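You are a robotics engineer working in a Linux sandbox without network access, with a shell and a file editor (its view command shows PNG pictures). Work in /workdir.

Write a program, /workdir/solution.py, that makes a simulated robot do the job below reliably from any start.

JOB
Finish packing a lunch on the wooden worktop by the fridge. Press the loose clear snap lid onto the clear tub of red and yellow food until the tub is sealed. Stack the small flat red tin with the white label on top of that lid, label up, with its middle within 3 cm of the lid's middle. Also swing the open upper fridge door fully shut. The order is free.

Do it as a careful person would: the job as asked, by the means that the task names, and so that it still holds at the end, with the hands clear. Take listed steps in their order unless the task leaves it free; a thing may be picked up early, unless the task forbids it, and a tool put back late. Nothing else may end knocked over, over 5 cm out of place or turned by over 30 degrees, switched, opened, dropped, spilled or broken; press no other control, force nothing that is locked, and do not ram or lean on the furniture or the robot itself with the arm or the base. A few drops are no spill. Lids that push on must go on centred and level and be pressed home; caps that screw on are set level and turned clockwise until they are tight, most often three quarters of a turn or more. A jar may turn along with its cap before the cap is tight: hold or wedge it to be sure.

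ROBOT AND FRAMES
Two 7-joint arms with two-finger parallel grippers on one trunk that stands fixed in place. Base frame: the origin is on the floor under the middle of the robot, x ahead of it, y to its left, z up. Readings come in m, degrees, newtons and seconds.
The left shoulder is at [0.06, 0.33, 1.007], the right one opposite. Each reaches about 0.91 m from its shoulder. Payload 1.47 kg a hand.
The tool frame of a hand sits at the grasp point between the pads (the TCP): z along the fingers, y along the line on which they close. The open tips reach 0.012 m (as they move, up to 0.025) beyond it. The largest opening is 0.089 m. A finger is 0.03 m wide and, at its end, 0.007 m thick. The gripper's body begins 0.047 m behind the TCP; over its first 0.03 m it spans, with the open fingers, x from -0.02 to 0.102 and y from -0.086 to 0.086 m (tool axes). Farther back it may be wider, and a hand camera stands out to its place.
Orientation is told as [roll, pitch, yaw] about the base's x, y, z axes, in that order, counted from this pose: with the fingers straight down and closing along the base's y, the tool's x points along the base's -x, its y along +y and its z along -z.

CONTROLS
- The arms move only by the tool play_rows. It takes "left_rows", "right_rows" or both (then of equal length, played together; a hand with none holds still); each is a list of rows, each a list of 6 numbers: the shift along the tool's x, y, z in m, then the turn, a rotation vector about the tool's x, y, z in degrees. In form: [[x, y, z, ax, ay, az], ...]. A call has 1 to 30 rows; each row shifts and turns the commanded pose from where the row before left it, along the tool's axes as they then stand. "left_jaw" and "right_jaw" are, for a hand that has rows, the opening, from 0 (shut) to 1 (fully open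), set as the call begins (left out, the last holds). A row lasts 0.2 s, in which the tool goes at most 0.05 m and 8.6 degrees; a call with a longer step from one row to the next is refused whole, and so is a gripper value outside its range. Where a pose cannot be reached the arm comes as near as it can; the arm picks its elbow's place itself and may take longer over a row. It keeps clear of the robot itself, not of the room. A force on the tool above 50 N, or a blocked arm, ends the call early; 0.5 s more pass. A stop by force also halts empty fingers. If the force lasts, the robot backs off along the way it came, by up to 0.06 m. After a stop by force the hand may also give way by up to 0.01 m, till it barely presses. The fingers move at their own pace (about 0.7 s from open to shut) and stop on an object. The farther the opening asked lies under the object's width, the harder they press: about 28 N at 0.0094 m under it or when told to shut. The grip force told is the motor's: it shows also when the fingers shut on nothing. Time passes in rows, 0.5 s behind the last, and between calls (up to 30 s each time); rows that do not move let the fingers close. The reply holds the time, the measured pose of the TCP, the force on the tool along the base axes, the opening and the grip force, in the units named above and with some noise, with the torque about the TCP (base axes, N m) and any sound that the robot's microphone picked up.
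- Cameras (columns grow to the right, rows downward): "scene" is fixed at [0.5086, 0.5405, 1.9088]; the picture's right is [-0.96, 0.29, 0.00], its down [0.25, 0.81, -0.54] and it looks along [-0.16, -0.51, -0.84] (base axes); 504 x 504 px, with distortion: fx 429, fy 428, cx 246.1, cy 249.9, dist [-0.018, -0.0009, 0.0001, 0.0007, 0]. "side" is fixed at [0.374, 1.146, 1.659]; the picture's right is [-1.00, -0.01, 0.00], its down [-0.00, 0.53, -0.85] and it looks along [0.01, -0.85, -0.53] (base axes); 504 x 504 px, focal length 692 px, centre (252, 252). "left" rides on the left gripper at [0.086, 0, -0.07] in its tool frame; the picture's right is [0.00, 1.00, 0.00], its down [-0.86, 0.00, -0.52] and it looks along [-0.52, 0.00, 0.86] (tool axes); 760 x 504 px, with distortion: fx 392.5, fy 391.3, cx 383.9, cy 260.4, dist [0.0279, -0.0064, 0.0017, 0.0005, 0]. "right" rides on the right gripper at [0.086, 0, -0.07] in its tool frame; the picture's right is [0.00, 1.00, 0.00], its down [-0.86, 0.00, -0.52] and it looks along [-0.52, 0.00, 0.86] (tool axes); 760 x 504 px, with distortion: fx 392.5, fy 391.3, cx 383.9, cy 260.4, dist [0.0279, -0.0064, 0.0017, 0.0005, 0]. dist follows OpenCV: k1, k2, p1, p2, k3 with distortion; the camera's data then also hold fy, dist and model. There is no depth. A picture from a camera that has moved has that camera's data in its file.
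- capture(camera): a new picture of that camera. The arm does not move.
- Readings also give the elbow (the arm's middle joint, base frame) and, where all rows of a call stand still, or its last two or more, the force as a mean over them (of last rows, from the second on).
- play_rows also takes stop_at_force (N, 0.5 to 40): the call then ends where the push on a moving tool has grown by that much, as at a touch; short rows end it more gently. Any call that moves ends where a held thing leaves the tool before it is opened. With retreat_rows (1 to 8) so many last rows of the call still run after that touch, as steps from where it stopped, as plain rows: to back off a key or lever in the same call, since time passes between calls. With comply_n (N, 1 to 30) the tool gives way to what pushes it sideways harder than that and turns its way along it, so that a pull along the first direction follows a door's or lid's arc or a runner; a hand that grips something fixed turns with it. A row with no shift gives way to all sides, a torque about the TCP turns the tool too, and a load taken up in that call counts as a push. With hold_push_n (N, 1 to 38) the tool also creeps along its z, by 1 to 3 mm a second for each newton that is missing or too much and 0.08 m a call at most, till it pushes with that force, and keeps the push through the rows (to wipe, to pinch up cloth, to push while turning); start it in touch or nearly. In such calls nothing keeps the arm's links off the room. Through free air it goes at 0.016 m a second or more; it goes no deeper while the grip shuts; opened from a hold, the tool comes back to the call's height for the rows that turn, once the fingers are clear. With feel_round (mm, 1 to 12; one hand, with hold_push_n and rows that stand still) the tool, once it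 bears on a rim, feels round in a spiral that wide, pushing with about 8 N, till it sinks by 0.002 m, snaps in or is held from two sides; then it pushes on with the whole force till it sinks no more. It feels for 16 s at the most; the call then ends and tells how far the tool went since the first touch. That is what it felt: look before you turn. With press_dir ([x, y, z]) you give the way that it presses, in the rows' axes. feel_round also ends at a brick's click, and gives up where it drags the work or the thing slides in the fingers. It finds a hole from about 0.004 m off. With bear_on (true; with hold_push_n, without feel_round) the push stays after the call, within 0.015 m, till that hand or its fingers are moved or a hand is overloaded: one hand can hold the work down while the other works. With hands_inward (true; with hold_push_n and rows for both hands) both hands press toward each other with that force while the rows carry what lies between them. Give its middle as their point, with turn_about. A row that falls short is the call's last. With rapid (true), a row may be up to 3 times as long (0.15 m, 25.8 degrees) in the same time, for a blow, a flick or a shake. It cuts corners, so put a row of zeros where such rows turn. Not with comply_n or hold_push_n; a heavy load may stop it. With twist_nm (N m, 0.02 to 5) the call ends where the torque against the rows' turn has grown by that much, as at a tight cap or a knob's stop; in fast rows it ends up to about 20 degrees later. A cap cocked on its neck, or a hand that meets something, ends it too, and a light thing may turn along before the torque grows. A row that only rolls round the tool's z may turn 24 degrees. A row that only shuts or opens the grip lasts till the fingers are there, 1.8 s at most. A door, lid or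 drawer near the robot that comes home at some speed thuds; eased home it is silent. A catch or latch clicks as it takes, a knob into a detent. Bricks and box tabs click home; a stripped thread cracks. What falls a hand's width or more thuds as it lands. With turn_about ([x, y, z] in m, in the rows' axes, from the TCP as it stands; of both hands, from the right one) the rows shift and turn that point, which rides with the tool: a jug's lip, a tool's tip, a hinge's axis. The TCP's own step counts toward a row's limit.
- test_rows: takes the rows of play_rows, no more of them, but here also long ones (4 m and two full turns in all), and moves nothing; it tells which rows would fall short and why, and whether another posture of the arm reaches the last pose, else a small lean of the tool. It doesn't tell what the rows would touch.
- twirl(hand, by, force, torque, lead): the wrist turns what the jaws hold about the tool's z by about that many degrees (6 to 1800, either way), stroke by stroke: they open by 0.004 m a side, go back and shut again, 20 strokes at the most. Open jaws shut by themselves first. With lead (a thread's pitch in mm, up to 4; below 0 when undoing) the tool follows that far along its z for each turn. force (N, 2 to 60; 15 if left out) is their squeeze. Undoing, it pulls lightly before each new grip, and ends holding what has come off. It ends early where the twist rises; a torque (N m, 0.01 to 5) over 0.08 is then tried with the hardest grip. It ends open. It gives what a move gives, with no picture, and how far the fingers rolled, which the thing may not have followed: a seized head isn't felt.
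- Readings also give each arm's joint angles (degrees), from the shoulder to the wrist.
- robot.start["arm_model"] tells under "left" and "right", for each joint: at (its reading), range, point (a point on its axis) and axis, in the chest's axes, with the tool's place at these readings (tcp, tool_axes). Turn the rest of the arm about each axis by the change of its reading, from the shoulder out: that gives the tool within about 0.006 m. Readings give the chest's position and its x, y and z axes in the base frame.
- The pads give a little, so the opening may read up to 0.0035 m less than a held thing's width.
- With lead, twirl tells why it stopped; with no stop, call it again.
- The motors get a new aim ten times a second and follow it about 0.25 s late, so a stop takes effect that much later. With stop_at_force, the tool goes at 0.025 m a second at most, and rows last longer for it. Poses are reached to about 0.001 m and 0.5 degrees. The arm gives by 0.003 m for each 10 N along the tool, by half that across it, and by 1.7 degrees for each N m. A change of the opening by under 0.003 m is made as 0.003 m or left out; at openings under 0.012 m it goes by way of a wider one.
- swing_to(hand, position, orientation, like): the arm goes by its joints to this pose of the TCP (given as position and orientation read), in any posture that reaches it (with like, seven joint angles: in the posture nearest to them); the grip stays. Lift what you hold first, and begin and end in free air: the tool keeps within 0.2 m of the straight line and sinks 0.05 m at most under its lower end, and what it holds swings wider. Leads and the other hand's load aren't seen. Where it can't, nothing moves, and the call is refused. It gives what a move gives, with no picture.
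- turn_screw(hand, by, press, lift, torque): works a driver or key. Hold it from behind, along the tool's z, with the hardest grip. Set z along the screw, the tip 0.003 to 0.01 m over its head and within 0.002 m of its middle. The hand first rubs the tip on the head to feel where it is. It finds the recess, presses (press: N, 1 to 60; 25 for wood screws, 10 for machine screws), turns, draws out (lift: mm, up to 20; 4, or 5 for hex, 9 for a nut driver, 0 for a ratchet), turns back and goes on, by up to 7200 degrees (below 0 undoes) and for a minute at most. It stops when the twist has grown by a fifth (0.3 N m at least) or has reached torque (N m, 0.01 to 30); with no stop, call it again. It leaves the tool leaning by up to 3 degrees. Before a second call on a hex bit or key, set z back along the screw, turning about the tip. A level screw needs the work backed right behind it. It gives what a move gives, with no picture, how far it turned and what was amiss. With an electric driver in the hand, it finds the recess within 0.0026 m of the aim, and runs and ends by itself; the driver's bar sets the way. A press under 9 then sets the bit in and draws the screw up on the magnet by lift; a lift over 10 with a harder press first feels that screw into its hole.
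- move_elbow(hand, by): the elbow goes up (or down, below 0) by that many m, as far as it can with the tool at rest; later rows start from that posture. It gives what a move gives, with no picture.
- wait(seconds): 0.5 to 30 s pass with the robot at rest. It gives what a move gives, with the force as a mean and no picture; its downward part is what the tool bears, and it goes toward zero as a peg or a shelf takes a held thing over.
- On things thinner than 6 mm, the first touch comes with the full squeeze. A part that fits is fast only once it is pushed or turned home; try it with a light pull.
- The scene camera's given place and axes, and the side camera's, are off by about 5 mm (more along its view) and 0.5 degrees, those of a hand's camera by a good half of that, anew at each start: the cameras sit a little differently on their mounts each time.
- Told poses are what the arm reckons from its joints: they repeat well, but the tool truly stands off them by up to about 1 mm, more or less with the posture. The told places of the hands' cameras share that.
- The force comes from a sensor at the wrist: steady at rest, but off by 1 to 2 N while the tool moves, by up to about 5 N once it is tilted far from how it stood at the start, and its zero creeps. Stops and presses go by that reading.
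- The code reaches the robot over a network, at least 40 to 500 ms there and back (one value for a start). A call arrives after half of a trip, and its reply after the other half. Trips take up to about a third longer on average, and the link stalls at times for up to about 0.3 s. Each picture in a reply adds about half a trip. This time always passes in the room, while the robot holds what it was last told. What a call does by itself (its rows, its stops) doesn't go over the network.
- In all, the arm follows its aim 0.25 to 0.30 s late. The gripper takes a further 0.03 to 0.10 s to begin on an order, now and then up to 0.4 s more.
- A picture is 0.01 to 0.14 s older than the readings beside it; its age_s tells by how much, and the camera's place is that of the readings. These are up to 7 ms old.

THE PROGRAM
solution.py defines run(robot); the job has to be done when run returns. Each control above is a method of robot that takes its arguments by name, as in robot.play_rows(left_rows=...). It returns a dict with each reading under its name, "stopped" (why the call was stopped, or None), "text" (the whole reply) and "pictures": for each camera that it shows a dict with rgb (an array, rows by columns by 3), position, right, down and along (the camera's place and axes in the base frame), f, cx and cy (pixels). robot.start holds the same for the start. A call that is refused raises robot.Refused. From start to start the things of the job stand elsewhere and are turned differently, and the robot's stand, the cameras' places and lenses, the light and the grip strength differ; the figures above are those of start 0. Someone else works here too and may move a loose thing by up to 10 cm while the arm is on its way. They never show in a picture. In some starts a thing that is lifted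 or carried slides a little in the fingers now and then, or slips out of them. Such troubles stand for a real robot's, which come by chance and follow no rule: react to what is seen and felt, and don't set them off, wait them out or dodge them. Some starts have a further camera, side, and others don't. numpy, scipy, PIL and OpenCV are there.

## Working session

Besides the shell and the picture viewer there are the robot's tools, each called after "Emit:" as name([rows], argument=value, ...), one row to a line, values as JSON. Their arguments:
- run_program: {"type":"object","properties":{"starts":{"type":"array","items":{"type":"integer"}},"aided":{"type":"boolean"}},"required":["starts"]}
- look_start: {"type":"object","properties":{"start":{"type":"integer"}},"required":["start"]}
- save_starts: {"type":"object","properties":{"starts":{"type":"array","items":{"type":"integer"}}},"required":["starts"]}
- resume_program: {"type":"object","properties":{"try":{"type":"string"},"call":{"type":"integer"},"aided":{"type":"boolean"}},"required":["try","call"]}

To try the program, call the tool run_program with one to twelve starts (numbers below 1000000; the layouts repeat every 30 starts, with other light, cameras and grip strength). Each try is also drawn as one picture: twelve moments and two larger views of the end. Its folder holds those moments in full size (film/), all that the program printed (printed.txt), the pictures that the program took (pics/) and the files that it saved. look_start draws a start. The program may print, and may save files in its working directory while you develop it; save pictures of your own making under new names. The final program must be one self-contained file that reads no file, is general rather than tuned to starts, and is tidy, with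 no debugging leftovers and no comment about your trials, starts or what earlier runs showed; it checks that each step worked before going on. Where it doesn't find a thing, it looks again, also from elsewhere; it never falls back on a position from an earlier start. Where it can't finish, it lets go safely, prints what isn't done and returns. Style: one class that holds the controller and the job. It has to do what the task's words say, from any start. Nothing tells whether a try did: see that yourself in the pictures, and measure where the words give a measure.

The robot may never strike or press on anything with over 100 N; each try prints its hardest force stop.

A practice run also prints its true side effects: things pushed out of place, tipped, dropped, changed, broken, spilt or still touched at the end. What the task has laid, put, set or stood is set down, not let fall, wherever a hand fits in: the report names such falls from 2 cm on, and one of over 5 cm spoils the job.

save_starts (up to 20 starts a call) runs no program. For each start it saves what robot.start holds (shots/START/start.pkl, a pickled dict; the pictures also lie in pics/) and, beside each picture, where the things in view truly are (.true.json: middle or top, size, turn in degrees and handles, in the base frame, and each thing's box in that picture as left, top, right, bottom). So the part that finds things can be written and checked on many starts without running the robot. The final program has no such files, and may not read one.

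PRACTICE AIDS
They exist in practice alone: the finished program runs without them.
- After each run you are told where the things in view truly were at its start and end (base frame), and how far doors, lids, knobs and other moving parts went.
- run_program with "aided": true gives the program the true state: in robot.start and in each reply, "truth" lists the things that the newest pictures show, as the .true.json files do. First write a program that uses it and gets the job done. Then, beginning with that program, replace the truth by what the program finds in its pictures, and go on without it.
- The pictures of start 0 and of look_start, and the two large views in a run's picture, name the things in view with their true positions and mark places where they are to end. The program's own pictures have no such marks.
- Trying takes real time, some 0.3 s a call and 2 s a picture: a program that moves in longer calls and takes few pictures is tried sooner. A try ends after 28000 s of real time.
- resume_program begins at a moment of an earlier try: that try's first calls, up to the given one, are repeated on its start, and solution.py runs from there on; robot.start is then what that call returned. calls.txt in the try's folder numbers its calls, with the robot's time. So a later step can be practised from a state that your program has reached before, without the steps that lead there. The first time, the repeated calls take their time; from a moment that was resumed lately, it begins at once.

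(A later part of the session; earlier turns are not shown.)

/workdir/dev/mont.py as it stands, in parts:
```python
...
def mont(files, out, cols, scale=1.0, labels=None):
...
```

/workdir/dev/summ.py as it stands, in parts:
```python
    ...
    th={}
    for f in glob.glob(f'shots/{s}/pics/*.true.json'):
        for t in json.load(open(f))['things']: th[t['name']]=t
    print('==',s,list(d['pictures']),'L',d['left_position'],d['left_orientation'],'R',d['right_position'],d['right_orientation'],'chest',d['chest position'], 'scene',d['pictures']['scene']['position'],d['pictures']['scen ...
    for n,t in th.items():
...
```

View /workdir/v/a.png

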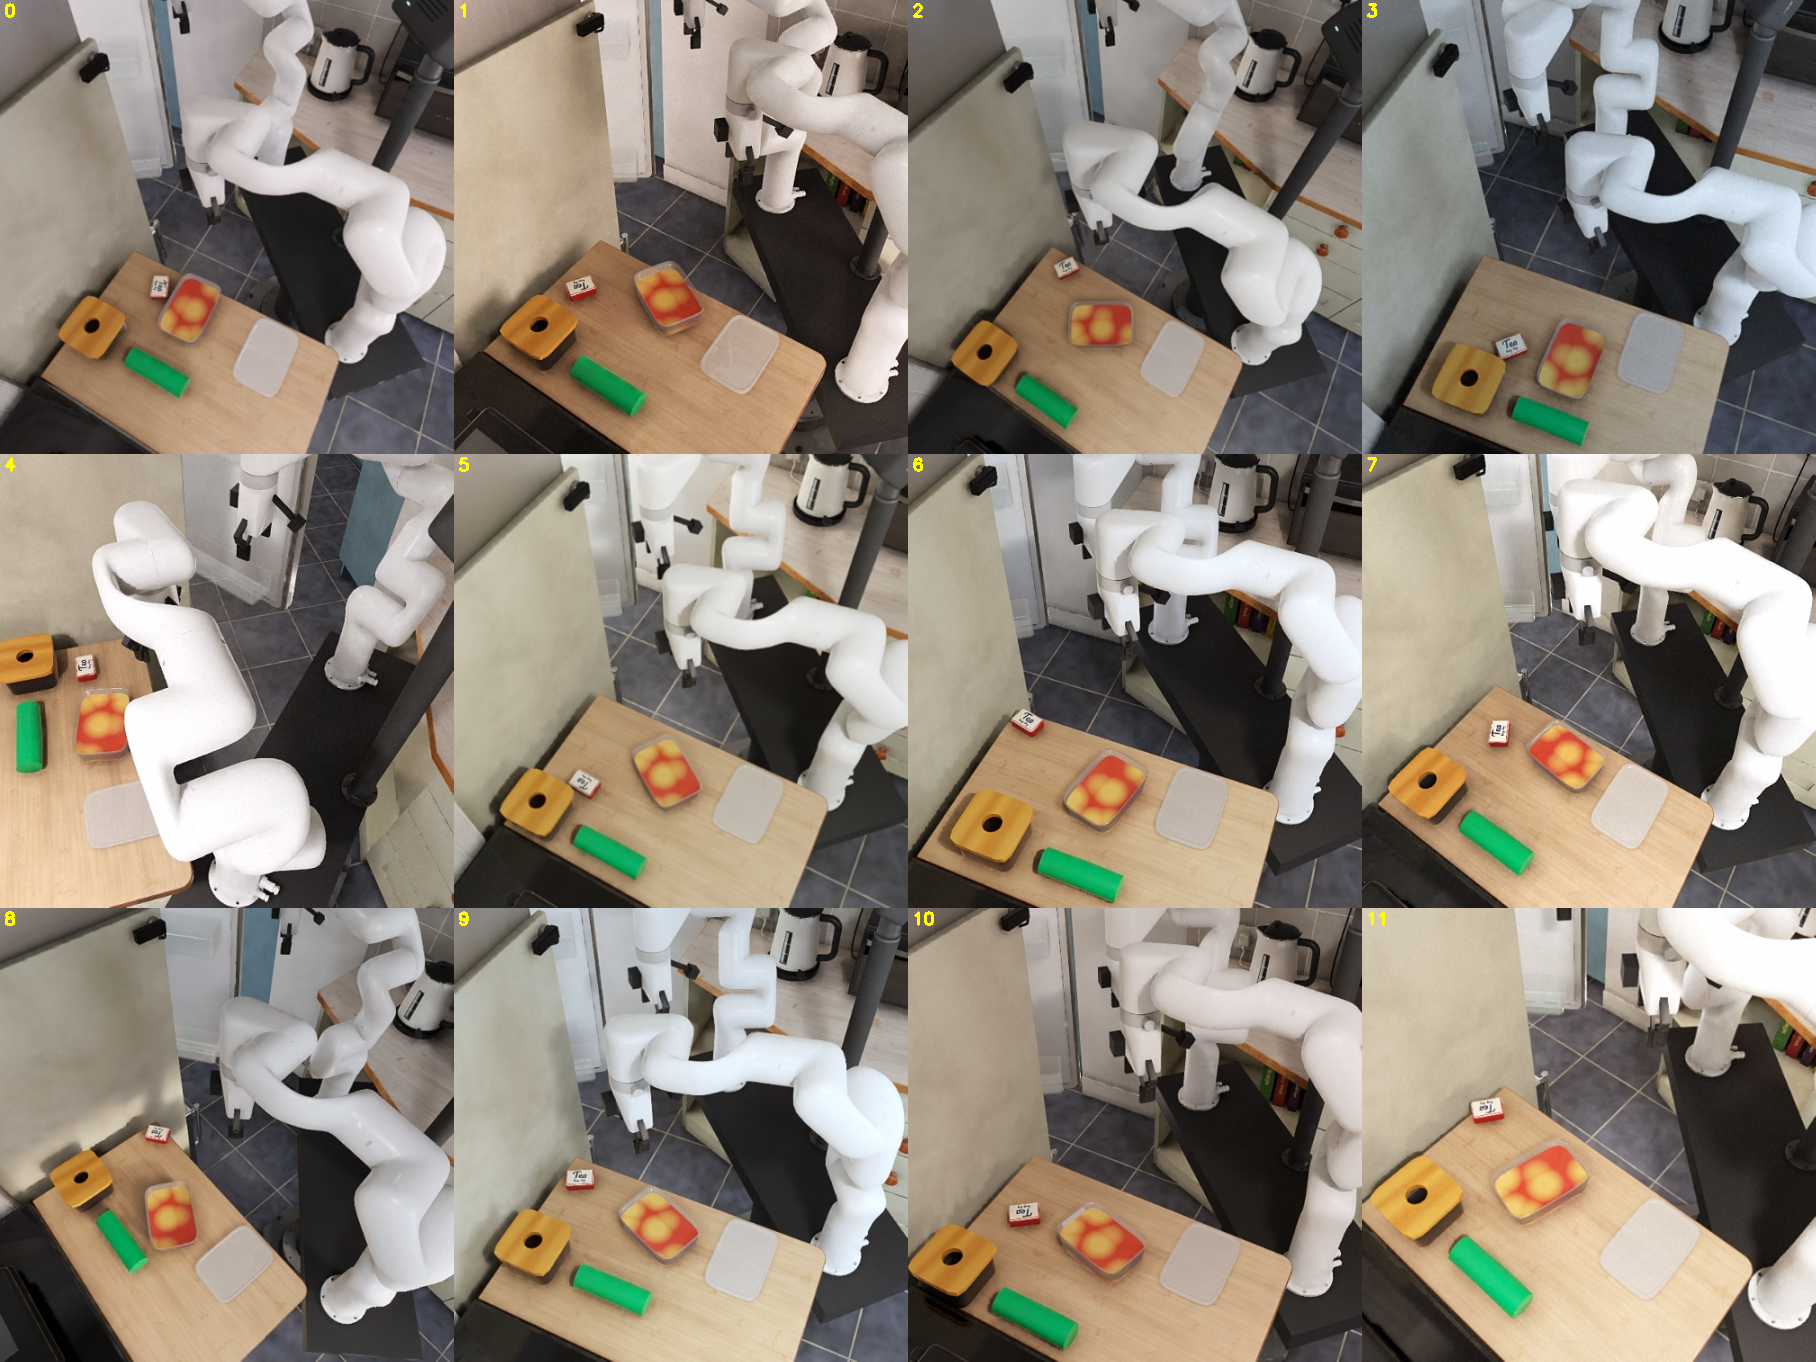

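View /workdir/v/b.png

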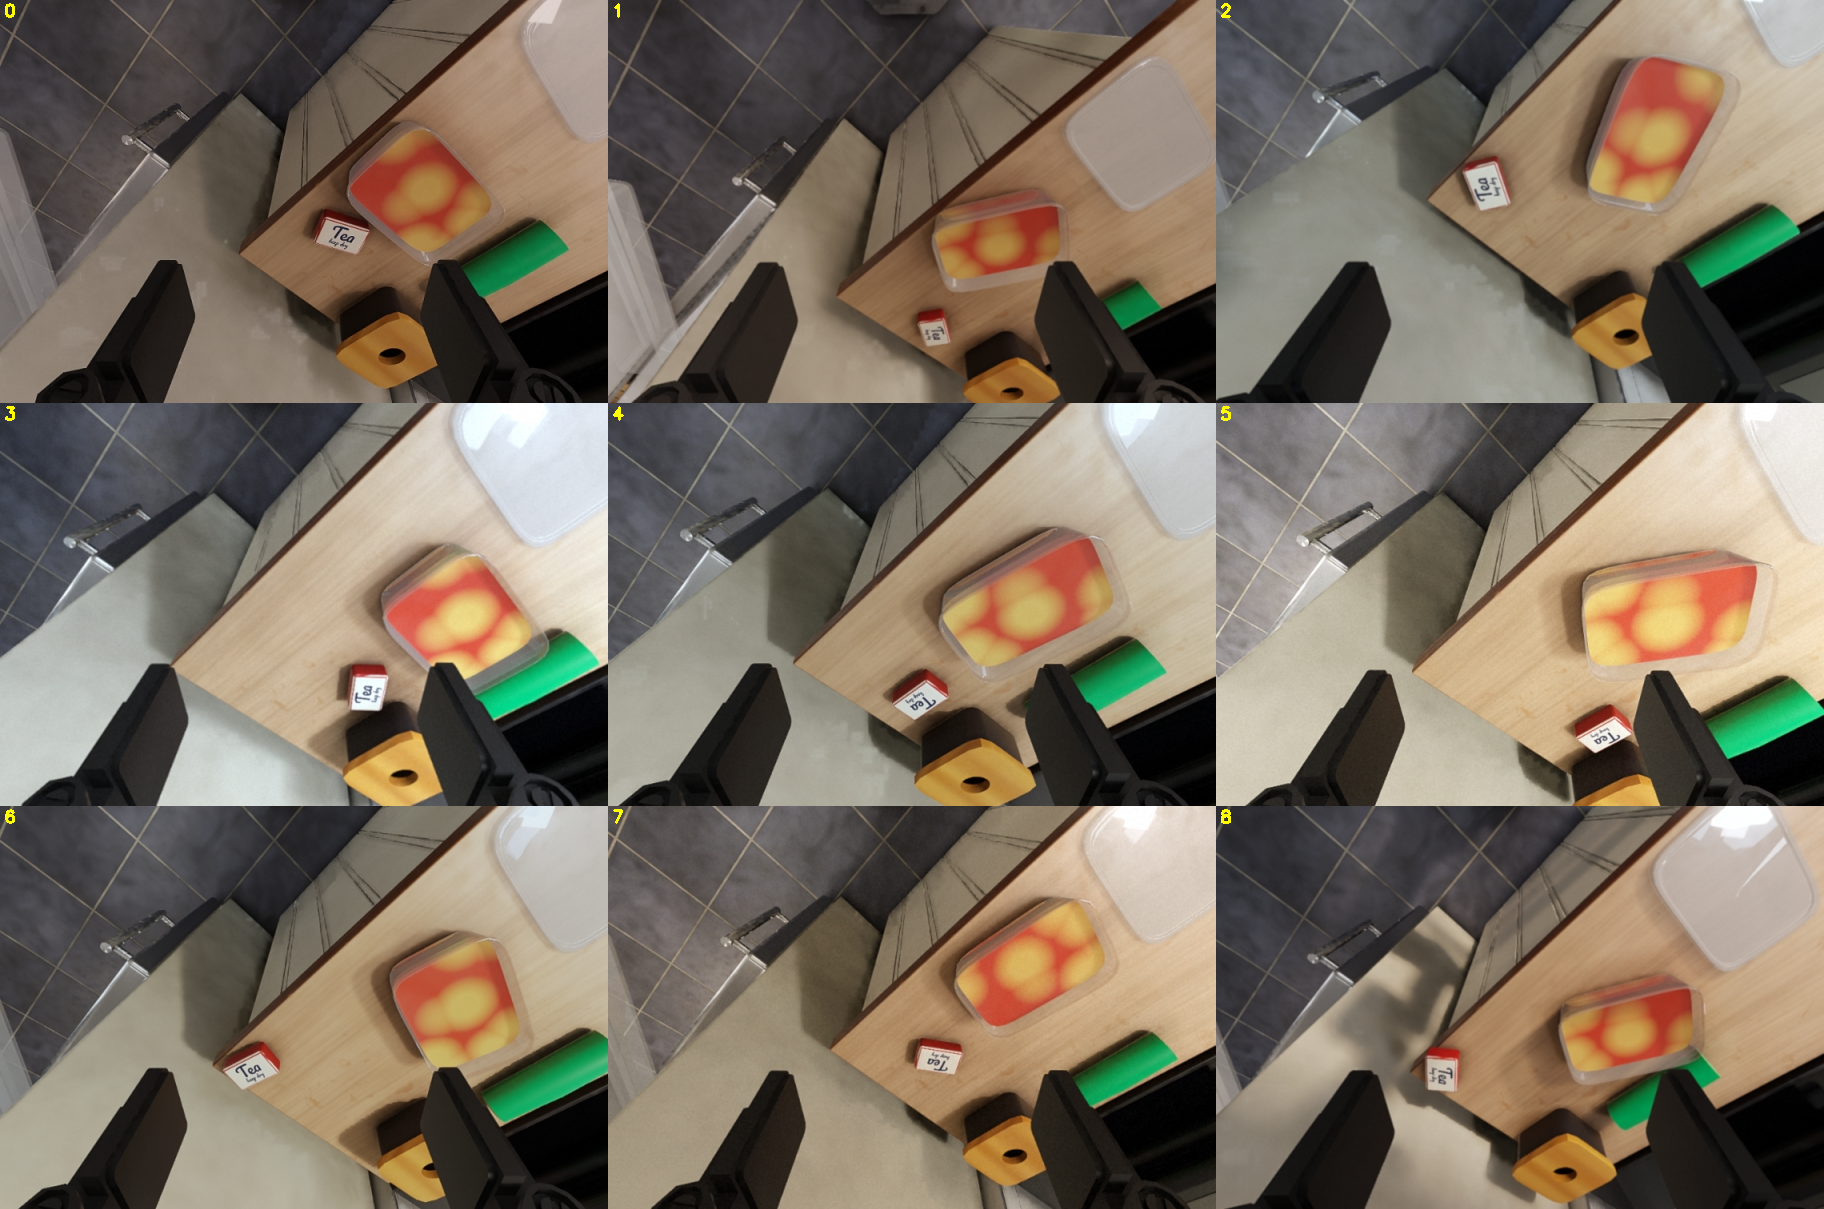

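View /workdir/v/c.png

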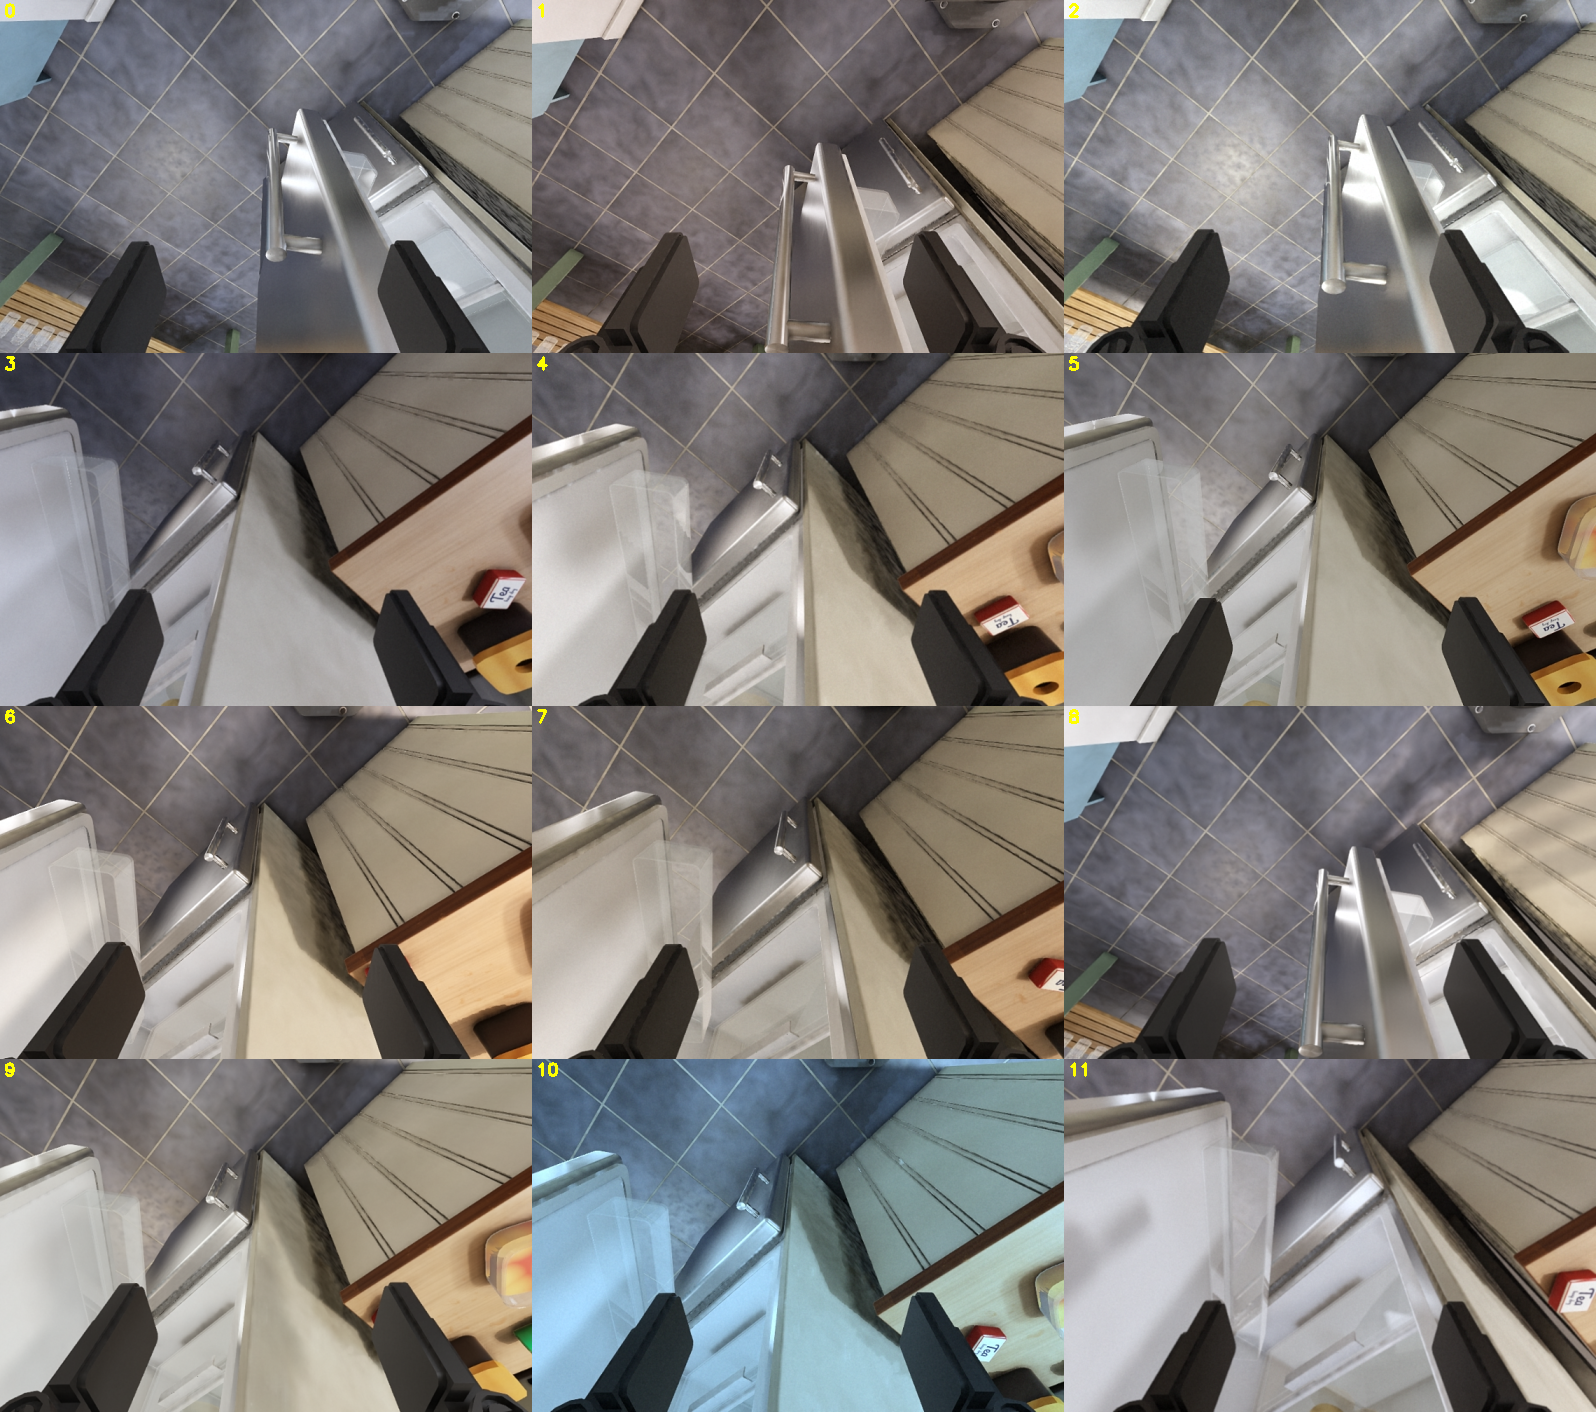

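```bash
cd /workdir; cat > dev/cam.py <<'E'
import numpy as np, cv2, pickle, json, glob
class Cam:
    def __init__(s,p):
        s.rgb=p.get('rgb'); s.o=np.array(p['position'],float)
        s.R=np.array([p['right'],p['down'],p['along']],float)
        s.fx=p['f']; s.fy=p.get('fy',p['f']); s.cx=p['cx']; s.cy=p['cy']; s.d=np.array(p.get('dist',[0]*5),float)
    def proj(s,P):
        q=(np.asarray(P,float)-s.o)@s.R.T
        x=q[...,0]/q[...,2]; y=q[...,1]/q[...,2]; r=x*x+y*y
        k1,k2,p1,p2,k3=s.d; g=1+k1*r+k2*r*r+k3*r**3
        u=s.fx*(x*g+2*p1*x*y+p2*(r+2*x*x))+s.cx; v=s.fy*(y*g+p1*(r+2*y*y)+2*p2*x*y)+s.cy
        bad=(q[...,2]<=0.01)|(r>3)
        return np.stack([np.where(bad,-1e4,u),np.where(bad,-1e4,v)],-1)
    def ray(s,uv):
        uv=np.asarray(uv,float); K=np.array([[s.fx,0,s.cx],[0,s.fy,s.cy],[0,0,1]])
        n=cv2.undistortPoints(uv.reshape(-1,1,2),K,s.d).reshape(-1,2)
        return (np.c_[n,np.ones(len(n))]@s.R).reshape(uv.shape[:-1]+(3,))
    def hit(s,uv,z):
        d=s.ray(uv); return s.o+d*((z-s.o[2])/d[...,2])[...,None]
def load(path):
    p=json.load(open(path.replace('.png','.json'))); p['rgb']=cv2.imread(path)[...,::-1].copy(); return p
U=np.array([1,1,0])/2**.5; V=np.array([-1,1,0])/2**.5
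def ortho(c,u0,u1,v0,v1,z,res):
    us=np.arange(u1,u0,-res); vs=np.arange(v1,v0,-res)
    P=us[:,None,None]*U+vs[None,:,None]*V+np.array([0,0,z])
    m=c.proj(P).astype(np.float32)
    return cv2.remap(c.rgb,m[...,0],m[...,1],cv2.INTER_CUBIC)[...,::-1].copy()
def truth(s):
    th={}
    for f in glob.glob(f'shots/{s}/pics/*.true.json'):
        for t in json.load(open(f))['things']: th[t['name']]=t
    return th
E
python3 -c "
import sys; sys.path.insert(0,'dev')
from cam import *; from mont import mont
ims=[]
for s,c in [(0,'scene'),(0,'side'),(1,'left'),(8,'left')]:
    im=ortho(Cam(load(f'shots/{s}/pics/000_{c}.png')),0.3,0.9,-0.6,0.25,0.9,0.001)
    for u in np.arange(.3,.9,.1): cv2.line(im,(0,int((0.9-u)*1000)),(30,int((0.9-u)*1000)),(0,255,0)); cv2.putText(im,'%.1f'%u,(32,int((0.9-u)*1000)),0,.4,(0,255,0))
    for v in np.arange(-.6,.25,.1): cv2.line(im,(int((0.25-v)*1000),570),(int((0.25-v)*1000),600),(0,255,0)); cv2.putText(im,'%.1f'%v,(int((0.25-v)*1000),565),0,.4,(0,255,0))
    ims.append(im)
mont(ims,'v/a.png',2)
for s in range(30):
    t=truth(s); L=np.array(t['lid']['centre']); f=lambda n:'%.3f %.3f %4d'%((np.array(t[n]['centre'])-L)@U,(np.array(t[n]['centre'])-L)@V,(t[n]['yaw']-45+90)%180-90)
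    print(s,'lid %.3f %.3f'%(L@U,L@V),'tub',f('food tub'),'tin',f('tea tin'),'piv %.3f %.3f'%((np.array(t['fridge door']['pivot'])-L)@U,(np.array(t['fridge door']['pivot'])-L)@V), f('caddy lid') if 'caddy lid' in t else '', f('bin bag roll') if 'bin bag roll' in t else '')
"
```

```text
0 lid 0.470 -0.000 tub -0.009 -0.227    3 tin -0.029 -0.337   25 piv -0.279 -1.156 0.156 -0.410    0 0.165 -0.221  -90
1 lid 0.470 -0.050 tub -0.021 -0.205   60 tin 0.062 -0.403  -32 piv -0.281 -1.156  
2 lid 0.470 -0.000 tub 0.033 -0.205  -58 tin -0.058 -0.390  -30 piv -0.279 -1.156  
3 lid 0.470 0.050 tub 0.090 -0.159   -1 tin 0.107 -0.304  -47 piv -0.281 -1.156 0.220 -0.346    0 0.230 -0.155  -90
4 lid 0.470 0.050 tub 0.024 -0.206   79 tin 0.050 -0.388  -90 piv -0.281 -1.156 0.177 -0.411    0 0.188 -0.221  -90
5 lid 0.470 0.050 tub 0.033 -0.199   56 tin 0.142 -0.361   88 piv -0.281 -1.156 0.245 -0.410    0 0.255 -0.221  -90
6 lid 0.470 -0.000 tub 0.045 -0.177  -14 tin -0.064 -0.426   76 piv -0.279 -1.156 0.221 -0.342    0 
7 lid 0.470 -0.000 tub -0.008 -0.180   82 tin 0.023 -0.359   34 piv -0.279 -1.156  
8 lid 0.470 -0.050 tub 0.052 -0.187   62 tin -0.071 -0.424  -52 piv -0.281 -1.156  0.184 -0.221  -90
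9 lid 0.470 -0.000 tub 0.012 -0.193   67 tin -0.034 -0.424  -62 piv -0.279 -1.156 0.175 -0.410    0 0.186 -0.220  -90
10 lid 0.470 -0.000 tub 0.064 -0.194   74 tin 0.071 -0.383  -53 piv -0.279 -1.156  
11 lid 0.420 -0.049 tub 0.039 -0.234  -15 tin -0.019 -0.448  -37 piv -0.280 -1.157  
12 lid 0.470 -0.050 tub 0.075 -0.170   31 tin 0.049 -0.404   54 piv -0.281 -1.156  
13 lid 0.470 -0.000 tub -0.001 -0.281  -87 tin 0.081 -0.431   -8 piv -0.279 -1.156  
14 lid 0.420 -0.049 tub 0.065 -0.205   87 tin 0.048 -0.379   57 piv -0.280 -1.157  
15 lid 0.470 0.050 tub 0.069 -0.139   -3 tin 0.042 -0.404    1 piv -0.281 -1.156 0.220 -0.339    0 0.230 -0.148  -90
16 lid 0.470 -0.000 tub 0.068 -0.157  -10 tin 0.110 -0.359  -68 piv -0.279 -1.156 0.221 -0.337    0 0.231 -0.146  -90
17 lid 0.470 -0.000 tub 0.066 -0.194  -15 tin -0.004 -0.432   36 piv -0.279 -1.156  
18 lid 0.470 -0.000 tub 0.026 -0.247  -29 tin -0.068 -0.409  -21 piv -0.279 -1.156 0.170 -0.410    0 0.180 -0.221  -90
19 lid 0.470 -0.000 tub -0.001 -0.163    7 tin 0.146 -0.165   79 piv -0.279 -1.156 0.221 -0.324    0 
20 lid 0.470 -0.000 tub 0.032 -0.265   -8 tin 0.035 -0.455   -3 piv -0.279 -1.156 0.221 -0.385    0 0.231 -0.195  -90
21 lid 0.470 -0.000 tub 0.031 -0.188    0 tin 0.027 -0.434   -6 piv -0.279 -1.156  
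22 lid 0.470 -0.000 tub 0.098 -0.167   84 tin 0.014 -0.371  -29 piv -0.279 -1.156 0.220 -0.361    0 0.231 -0.171  -90
23 lid 0.420 -0.049 tub 0.035 -0.190  -54 tin -0.048 -0.397   84 piv -0.280 -1.157 0.187 -0.411    0 0.197 -0.221  -90
24 lid 0.470 -0.000 tub 0.022 -0.173   35 tin 0.047 -0.356   36 piv -0.279 -1.156 0.220 -0.347    0 
25 lid 0.470 -0.000 tub 0.030 -0.185    0 tin -0.047 -0.315   83 piv -0.279 -1.156  
26 lid 0.470 -0.000 tub -0.038 -0.164   -1 tin 0.017 -0.352   22 piv -0.279 -1.156  
27 lid 0.420 -0.049 tub 0.014 -0.215   31 tin 0.033 -0.377    8 piv -0.280 -1.157  
28 lid 0.470 -0.000 tub 0.056 -0.190   28 tin 0.045 -0.414  -13 piv -0.279 -1.156 0.221 -0.356    0 0.231 -0.166  -90
29 lid 0.470 -0.000 tub -0.004 -0.202  -60 tin -0.035 -0.415  -47 piv -0.279 -1.156  
```

View /workdir/v/a.png

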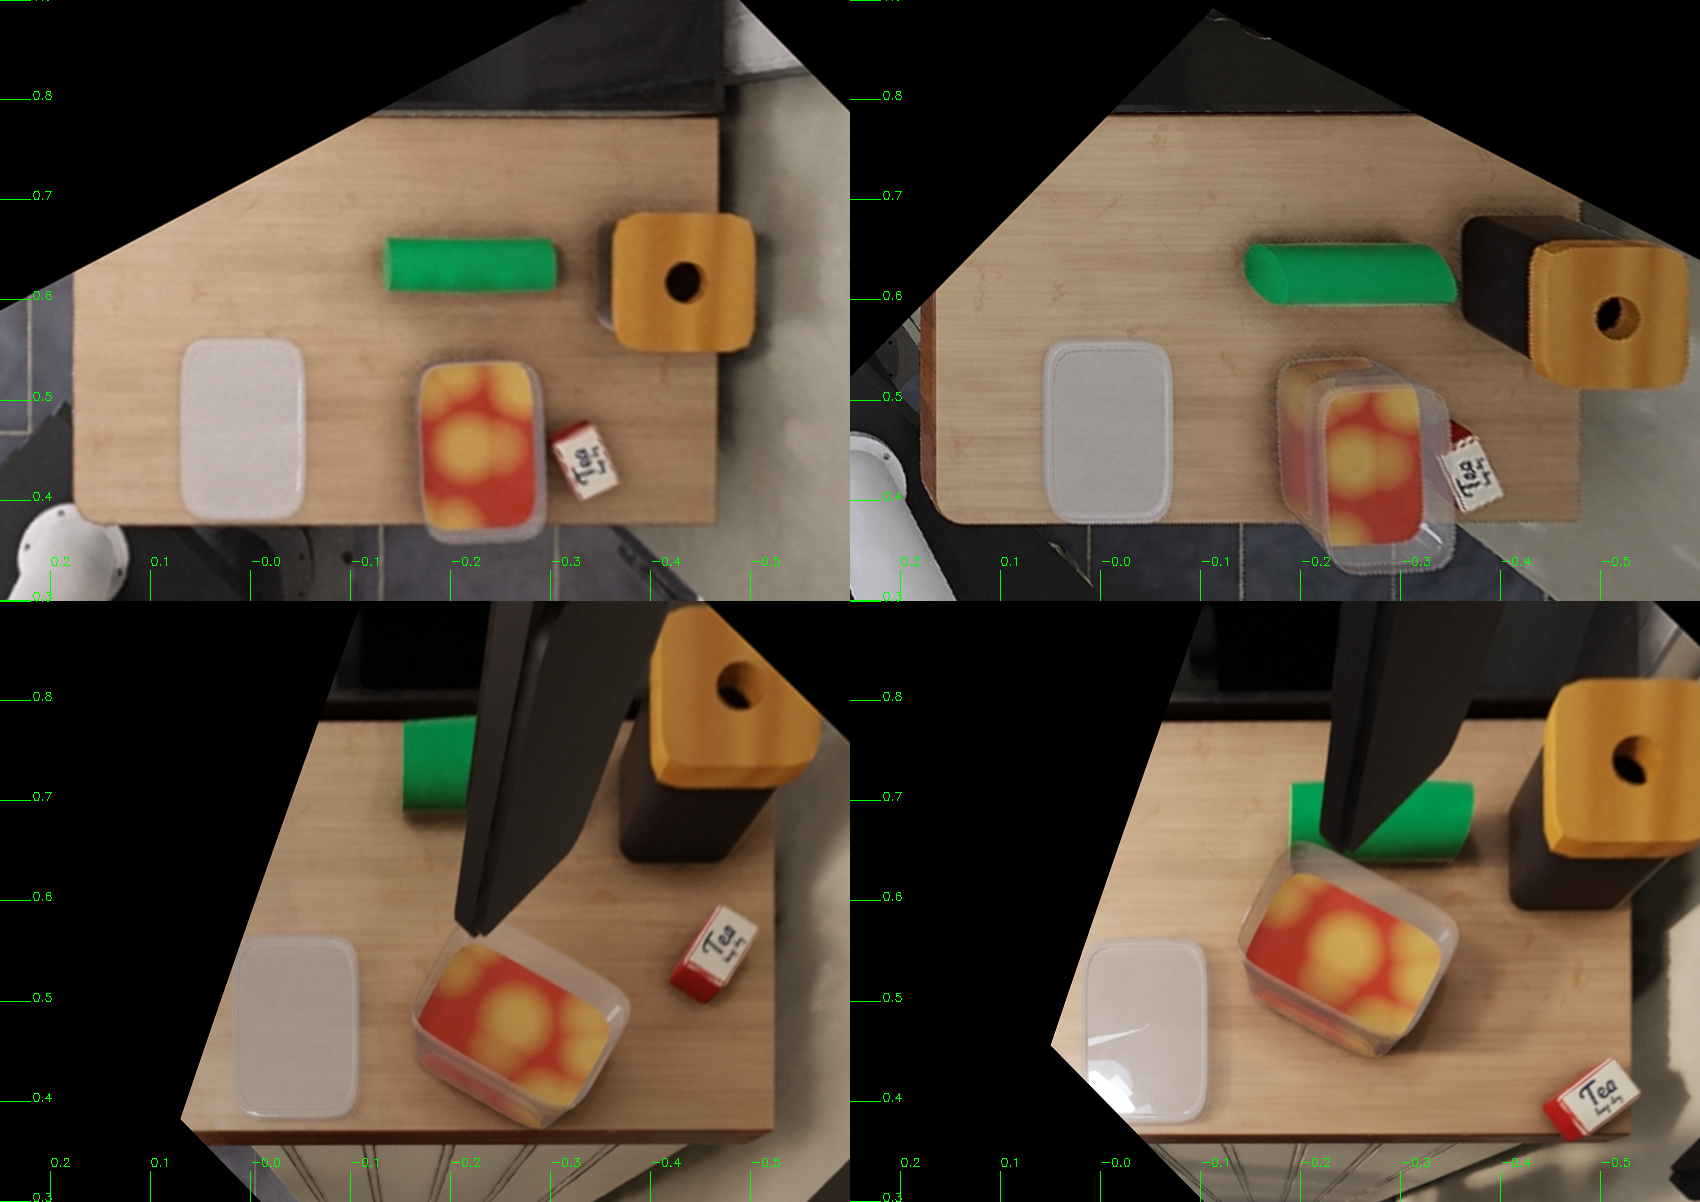

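```bash
cd /workdir; cat > dev/lib.py <<'E'
import numpy as np, cv2, pickle, time
from scipy.spatial.transform import Rotation as Rot
R0=np.diag([-1.,1,-1])
U=np.array([1,1,0])/2**.5; V=np.array([-1,1,0])/2**.5; Z=np.array([0,0,1.])
def rpy2R(o): return Rot.from_euler('xyz',o,degrees=True).as_matrix()@R0
def R2rpy(R): return Rot.from_matrix(R@R0.T).as_euler('xyz',degrees=True)
def unit(a): a=np.asarray(a,float); return a/np.linalg.norm(a)
def hd(a): return np.array([np.cos(np.radians(a)),np.sin(np.radians(a)),0])
def frame(z,x):
    z=unit(z); x=unit(np.asarray(x,float)-np.dot(x,z)*z); return np.c_[x,np.cross(z,x),z]
def uv(u,v,z): return u*U+v*V+z*Z
class B:
    def __init__(s,robot): s.r=robot; s.s=robot.start; s.truth={t['name']:t for t in s.s.get('truth',[])}
    def up(s,o,tag=''):
        s.s=o
        for t in o.get('truth',[]) or []: s.truth[t['name']]=t
        return o
    def pose(s,h): return np.array(s.s[h+'_position']),rpy2R(s.s[h+'_orientation'])
    def show(s,h,tag=''):
        o=s.s; p=np.array(o[h+'_position'])
        print(tag,'t',o['t'],h,'p',p,'uv %.4f %.4f'%(p@U,p@V),'o',o[h+'_orientation'],'F',o[h+'_contact_force'],'T',o[h+'_wrist_torque'],'op',o[h+'_opening'],o[h+'_grasp_force'],'q',o[h+'_joint angles'],'el',o[h+'_elbow'],'STOP' if o['stopped'] else '',o['stopped'] or '',{k:v for k,v in o.items() if 'sound' in k or 'hear' in k})
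    def path(s,p0,R0_,p,R,step=.04,turn=8,n=None):
        rv=Rot.from_matrix(R0_.T@R).as_rotvec()
        n=n or max(1,int(np.ceil(max(np.linalg.norm(p-p0)/step,np.degrees(np.linalg.norm(rv))/turn))))
        return [(p0+(p-p0)*k/n,R0_@Rot.from_rotvec(rv*k/n).as_matrix()) for k in range(1,n+1)]
    def rows(s,p0,R0_,poses):
        out=[]
        for p,R in poses:
            out.append([float(x) for x in np.r_[R0_.T@(p-p0),Rot.from_matrix(R0_.T@R).as_rotvec(degrees=True)]]); p0,R0_=p,R
        return out
    def go(s,h,p=None,R=None,jaw=None,step=.04,turn=8,tag='',**kw):
        p0,Ra=s.pose(h); p=p0 if p is None else np.asarray(p,float); R=Ra if R is None else R
        rows=s.rows(p0,Ra,s.path(p0,Ra,p,R,step,turn))
        for i in range(0,len(rows),30):
            a={h+'_rows':rows[i:i+30]}
            if jaw is not None: a[h+'_jaw']=jaw
            s.up(s.r.play_rows(**a,**kw))
            if s.s['stopped']: break
        s.show(h,tag); return s.s
    def swing(s,h,p,R,like=None,tag=''):
        kw={} if like is None else {'like':[float(x) for x in like]}
        s.up(s.r.swing_to(hand=h,position=[float(x) for x in p],orientation=[float(x) for x in R2rpy(R)],**kw)); s.show(h,tag)
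    def cap(s,c):
        o=s.r.capture(camera=c)
        for t in o.get('truth',[]) or []: s.truth[t['name']]=t
        return o['pictures'][c]
E
cat > dev/e1.py <<'E'
def run(robot):
    b=B(robot)
    import os; print(os.getcwd(), os.listdir('.'))
    L=np.array(b.truth['lid']['centre'])
    o=b.go('left',uv(.45,-.05,1.12),frame(-Z,-hd(60)),tag='a')
    print(o['text']); print({k:(v if k!='pictures' else list(v)) for k,v in o.items() if k!='text'})
    o=robot.capture(camera='left'); print(o['text'], list(o), list(o['pictures']))
    b.go('left',uv(.37,0,.98),frame(-Z,-hd(45)),tag='b'); b.cap('left')
    b.go('left',uv(.47,0,.95),frame(-Z,-hd(45)),tag='c'); b.cap('left')
    b.go('left',uv(.47,0,1.0),frame(-Z,-hd(135)),tag='d'); b.cap('left')
    b.go('left',uv(.47,-.05,.945),frame(-Z-.5*V*-1,-hd(135)),tag='d'); b.cap('left')
    b.go('left',uv(.47,0,1.05),frame(-Z,-hd(135)),tag='d')
    b.go('left',uv(.47,0,.95),frame(-Z,-hd(135)),jaw=0,tag='e')
    o=b.go('left',uv(.47,0,.91),step=.002,stop_at_force=3,tag='touch lid'); print(o['text']); b.cap('left')
    b.go('left',uv(.47,0,.95))
    b.go('left',uv(.47,0.058,.95))
    o=b.go('left',uv(.47,0.058,.91),step=.002,stop_at_force=3,tag='touch rim'); b.cap('left')
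    b.go('left',uv(.47,0.058,.95))
    b.go('left',uv(.47,0.11,.95))
    o=b.go('left',uv(.47,0.11,.91),step=.002,stop_at_force=3,tag='touch top'); b.cap('left')
    b.go('left',uv(.47,0.11,1.05),jaw=1)
    b.go('left',uv(.46,-.15,1.03),frame(-Z,-hd(135))); b.cap('left')
E
cat dev/lib.py dev/e1.py > solution.py
```

```text
(no output)
```

Emit:
run_program(starts=[0], aided=true)

```text
start 0: the program ran to its end; ended at 31 s after 25 calls; force stops 0; side effects: none; picture: runs/003_start0/film.png
truly, at the start (base frame, m): fridge door middle [0.669, -0.622, 1.262], turned to 35.0 degrees (shut 0.0, open 112.0); food tub middle [0.486, 0.165, 0.927], turned -132.0 degrees; tea tin middle [0.55, 0.073, 0.913], turned 70.0 degrees; lid middle [0.332, 0.332, 0.905], turned 45.0 degrees; caddy lid middle [0.732, 0.152, 0.968], turned 45.0 degrees; bin bag roll middle [0.605, 0.293, 0.922], turned 135.0 degrees
truly, at the end (base frame, m): fridge door middle [0.669, -0.622, 1.262], turned to 35.0 degrees (shut 0.0, open 112.0); food tub middle [0.486, 0.165, 0.927], turned -132.0 degrees; tea tin middle [0.55, 0.073, 0.913], turned 70.0 degrees; lid middle [0.333, 0.332, 0.905], turned 45.0 degrees; bin bag roll middle [0.605, 0.293, 0.922], turned 135.0 degrees; caddy lid middle [0.732, 0.152, 0.968], turned 45.0 degrees; tea bag caddy middle [0.732, 0.152, 0.931], turned 45.0 degrees
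truly, parts that move: fridge door turns from 0 (shut) to 112 (open) degrees: 35 at the start, 35 to 35 on the way, 35 at the end; utensil unit middle drawer slides from 0 (shut) to 384 (open) mm: 0 at the start, 0 to 0 on the way, 0 at the end
.01, 0.01]
right_opening: 0.0888
right_grasp_force: 0.1
right_joint angles: [-54.7, -6.6, -1.5, 79.8, -0.2, 106.7, 123.8]
right_elbow: [0.0698, -0.3462, 1.304]
left joints allow a turn about the tool's z of: [200.0, -290.0]
chest position: [0.0, 0.0001, 1.007]
chest axes: [[1.0, 0.0, 0.0], [0.0, 1.0, 0.0], [0.0, 0.0, 1.0]]
stopped in row 10 (left hand): the force on the tool changed by as much as was asked; the commanded pose now lies on the row's line, as far along as the tool got
 t 17.6 left p [0.3317 0.3333 0.9502] uv 0.4702 0.0011 o [0.0, -0.1, 135.1] F [0.1, -0.2, 0.1] T [0.03, 0.01, -0.01] op 0.0 19.3 q [-1.1, -40.1, 0.5, 154.0, 0.2, 66.2, -45.8] el [-0.089, 0.327, 1.265]   {}
 t 18.6 left p [0.291  0.3724 0.9503] uv 0.4691 0.0576 o [0.0, 0.0, 135.1] F [-0.1, -0.1, 0.3] T [0.02, -0.01, 0.0] op 0.0 19.5 q [-4.8, -50.0, -4.8, 158.9, -3.9, 71.0, -51.5] el [-0.1301, 0.3188, 1.235]   {}
touch rim t 21.5 left p [0.2922 0.3725 0.9341] uv 0.4700 0.0568 o [0.0, -0.2, 135.1] F [-0.1, -0.1, 0.7] T [0.0, -0.04, 0.0] op 0.0 22.2 q [-4.8, -48.9, -5.0, 161.1, -4.2, 67.9, -51.4] el [-0.1259, 0.319, 1.2389] STOP stopped in row 11 (left hand): the force on the tool changed by as much as was asked; the commanded pose now lies on the row's line, as far along as the tool got {}
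 t 22.6 left p [0.2911 0.3734 0.9501] uv 0.4699 0.0582 o [0.0, -0.1, 135.1] F [0.0, 0.0, 0.0] T [0.0, 0.0, 0.0] op 0.0 19.1 q [-4.7, -49.9, -4.9, 158.9, -4.1, 71.1, -51.5] el [-0.13, 0.3189, 1.2361]   {}
 t 23.6 left p [0.2534 0.4103 0.9502] uv 0.4693 0.1109 o [0.0, 0.0, 135.1] F [-0.1, 0.0, 0.2] T [0.01, -0.02, 0.0] op 0.0 19.2 q [-9.5, -58.0, -10.6, 161.8, -9.3, 75.9, -57.8] el [-0.1601, 0.303, 1.2061]   {}
touch top t 27.4 left p [0.2543 0.4105 0.9246] uv 0.4701 0.1105 o [0.1, -0.2, 135.1] F [-0.2, 0.0, 0.6] T [-0.01, 0.0, 0.0] op 0.0 19.6 q [-9.8, -57.1, -11.4, 165.6, -10.2, 71.4, -57.6] el [-0.156, 0.303, 1.2099] STOP stopped in row 15 (left hand): the force on the tool changed by as much as was asked; the commanded pose now lies on the row's line, as far along as the tool got {}
 t 29.0 left p [0.254  0.4095 1.0502] uv 0.4692 0.1100 o [-0.4, -0.2, 135.1] F [0.1, 0.0, 0.2] T [0.01, 0.0, 0.0] op 0.0885 0.1 q [-7.6, -55.8, -8.2, 144.7, -7.2, 90.6, -57.3] el [-0.152, 0.3093, 1.215]   {}
 t 31.1 left p [0.4315 0.2188 1.0294] uv 0.4598 -0.1504 o [0.3, -0.4, 135.1] F [0.0, -0.3, 0.0] T [0.01, -0.02, -0.01] op 0.0885 0.1 q [1.2, -17.7, 13.4, 124.1, 4.3, 73.7, -32.1] el [0.0189, 0.319, 1.3021]   {}
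```

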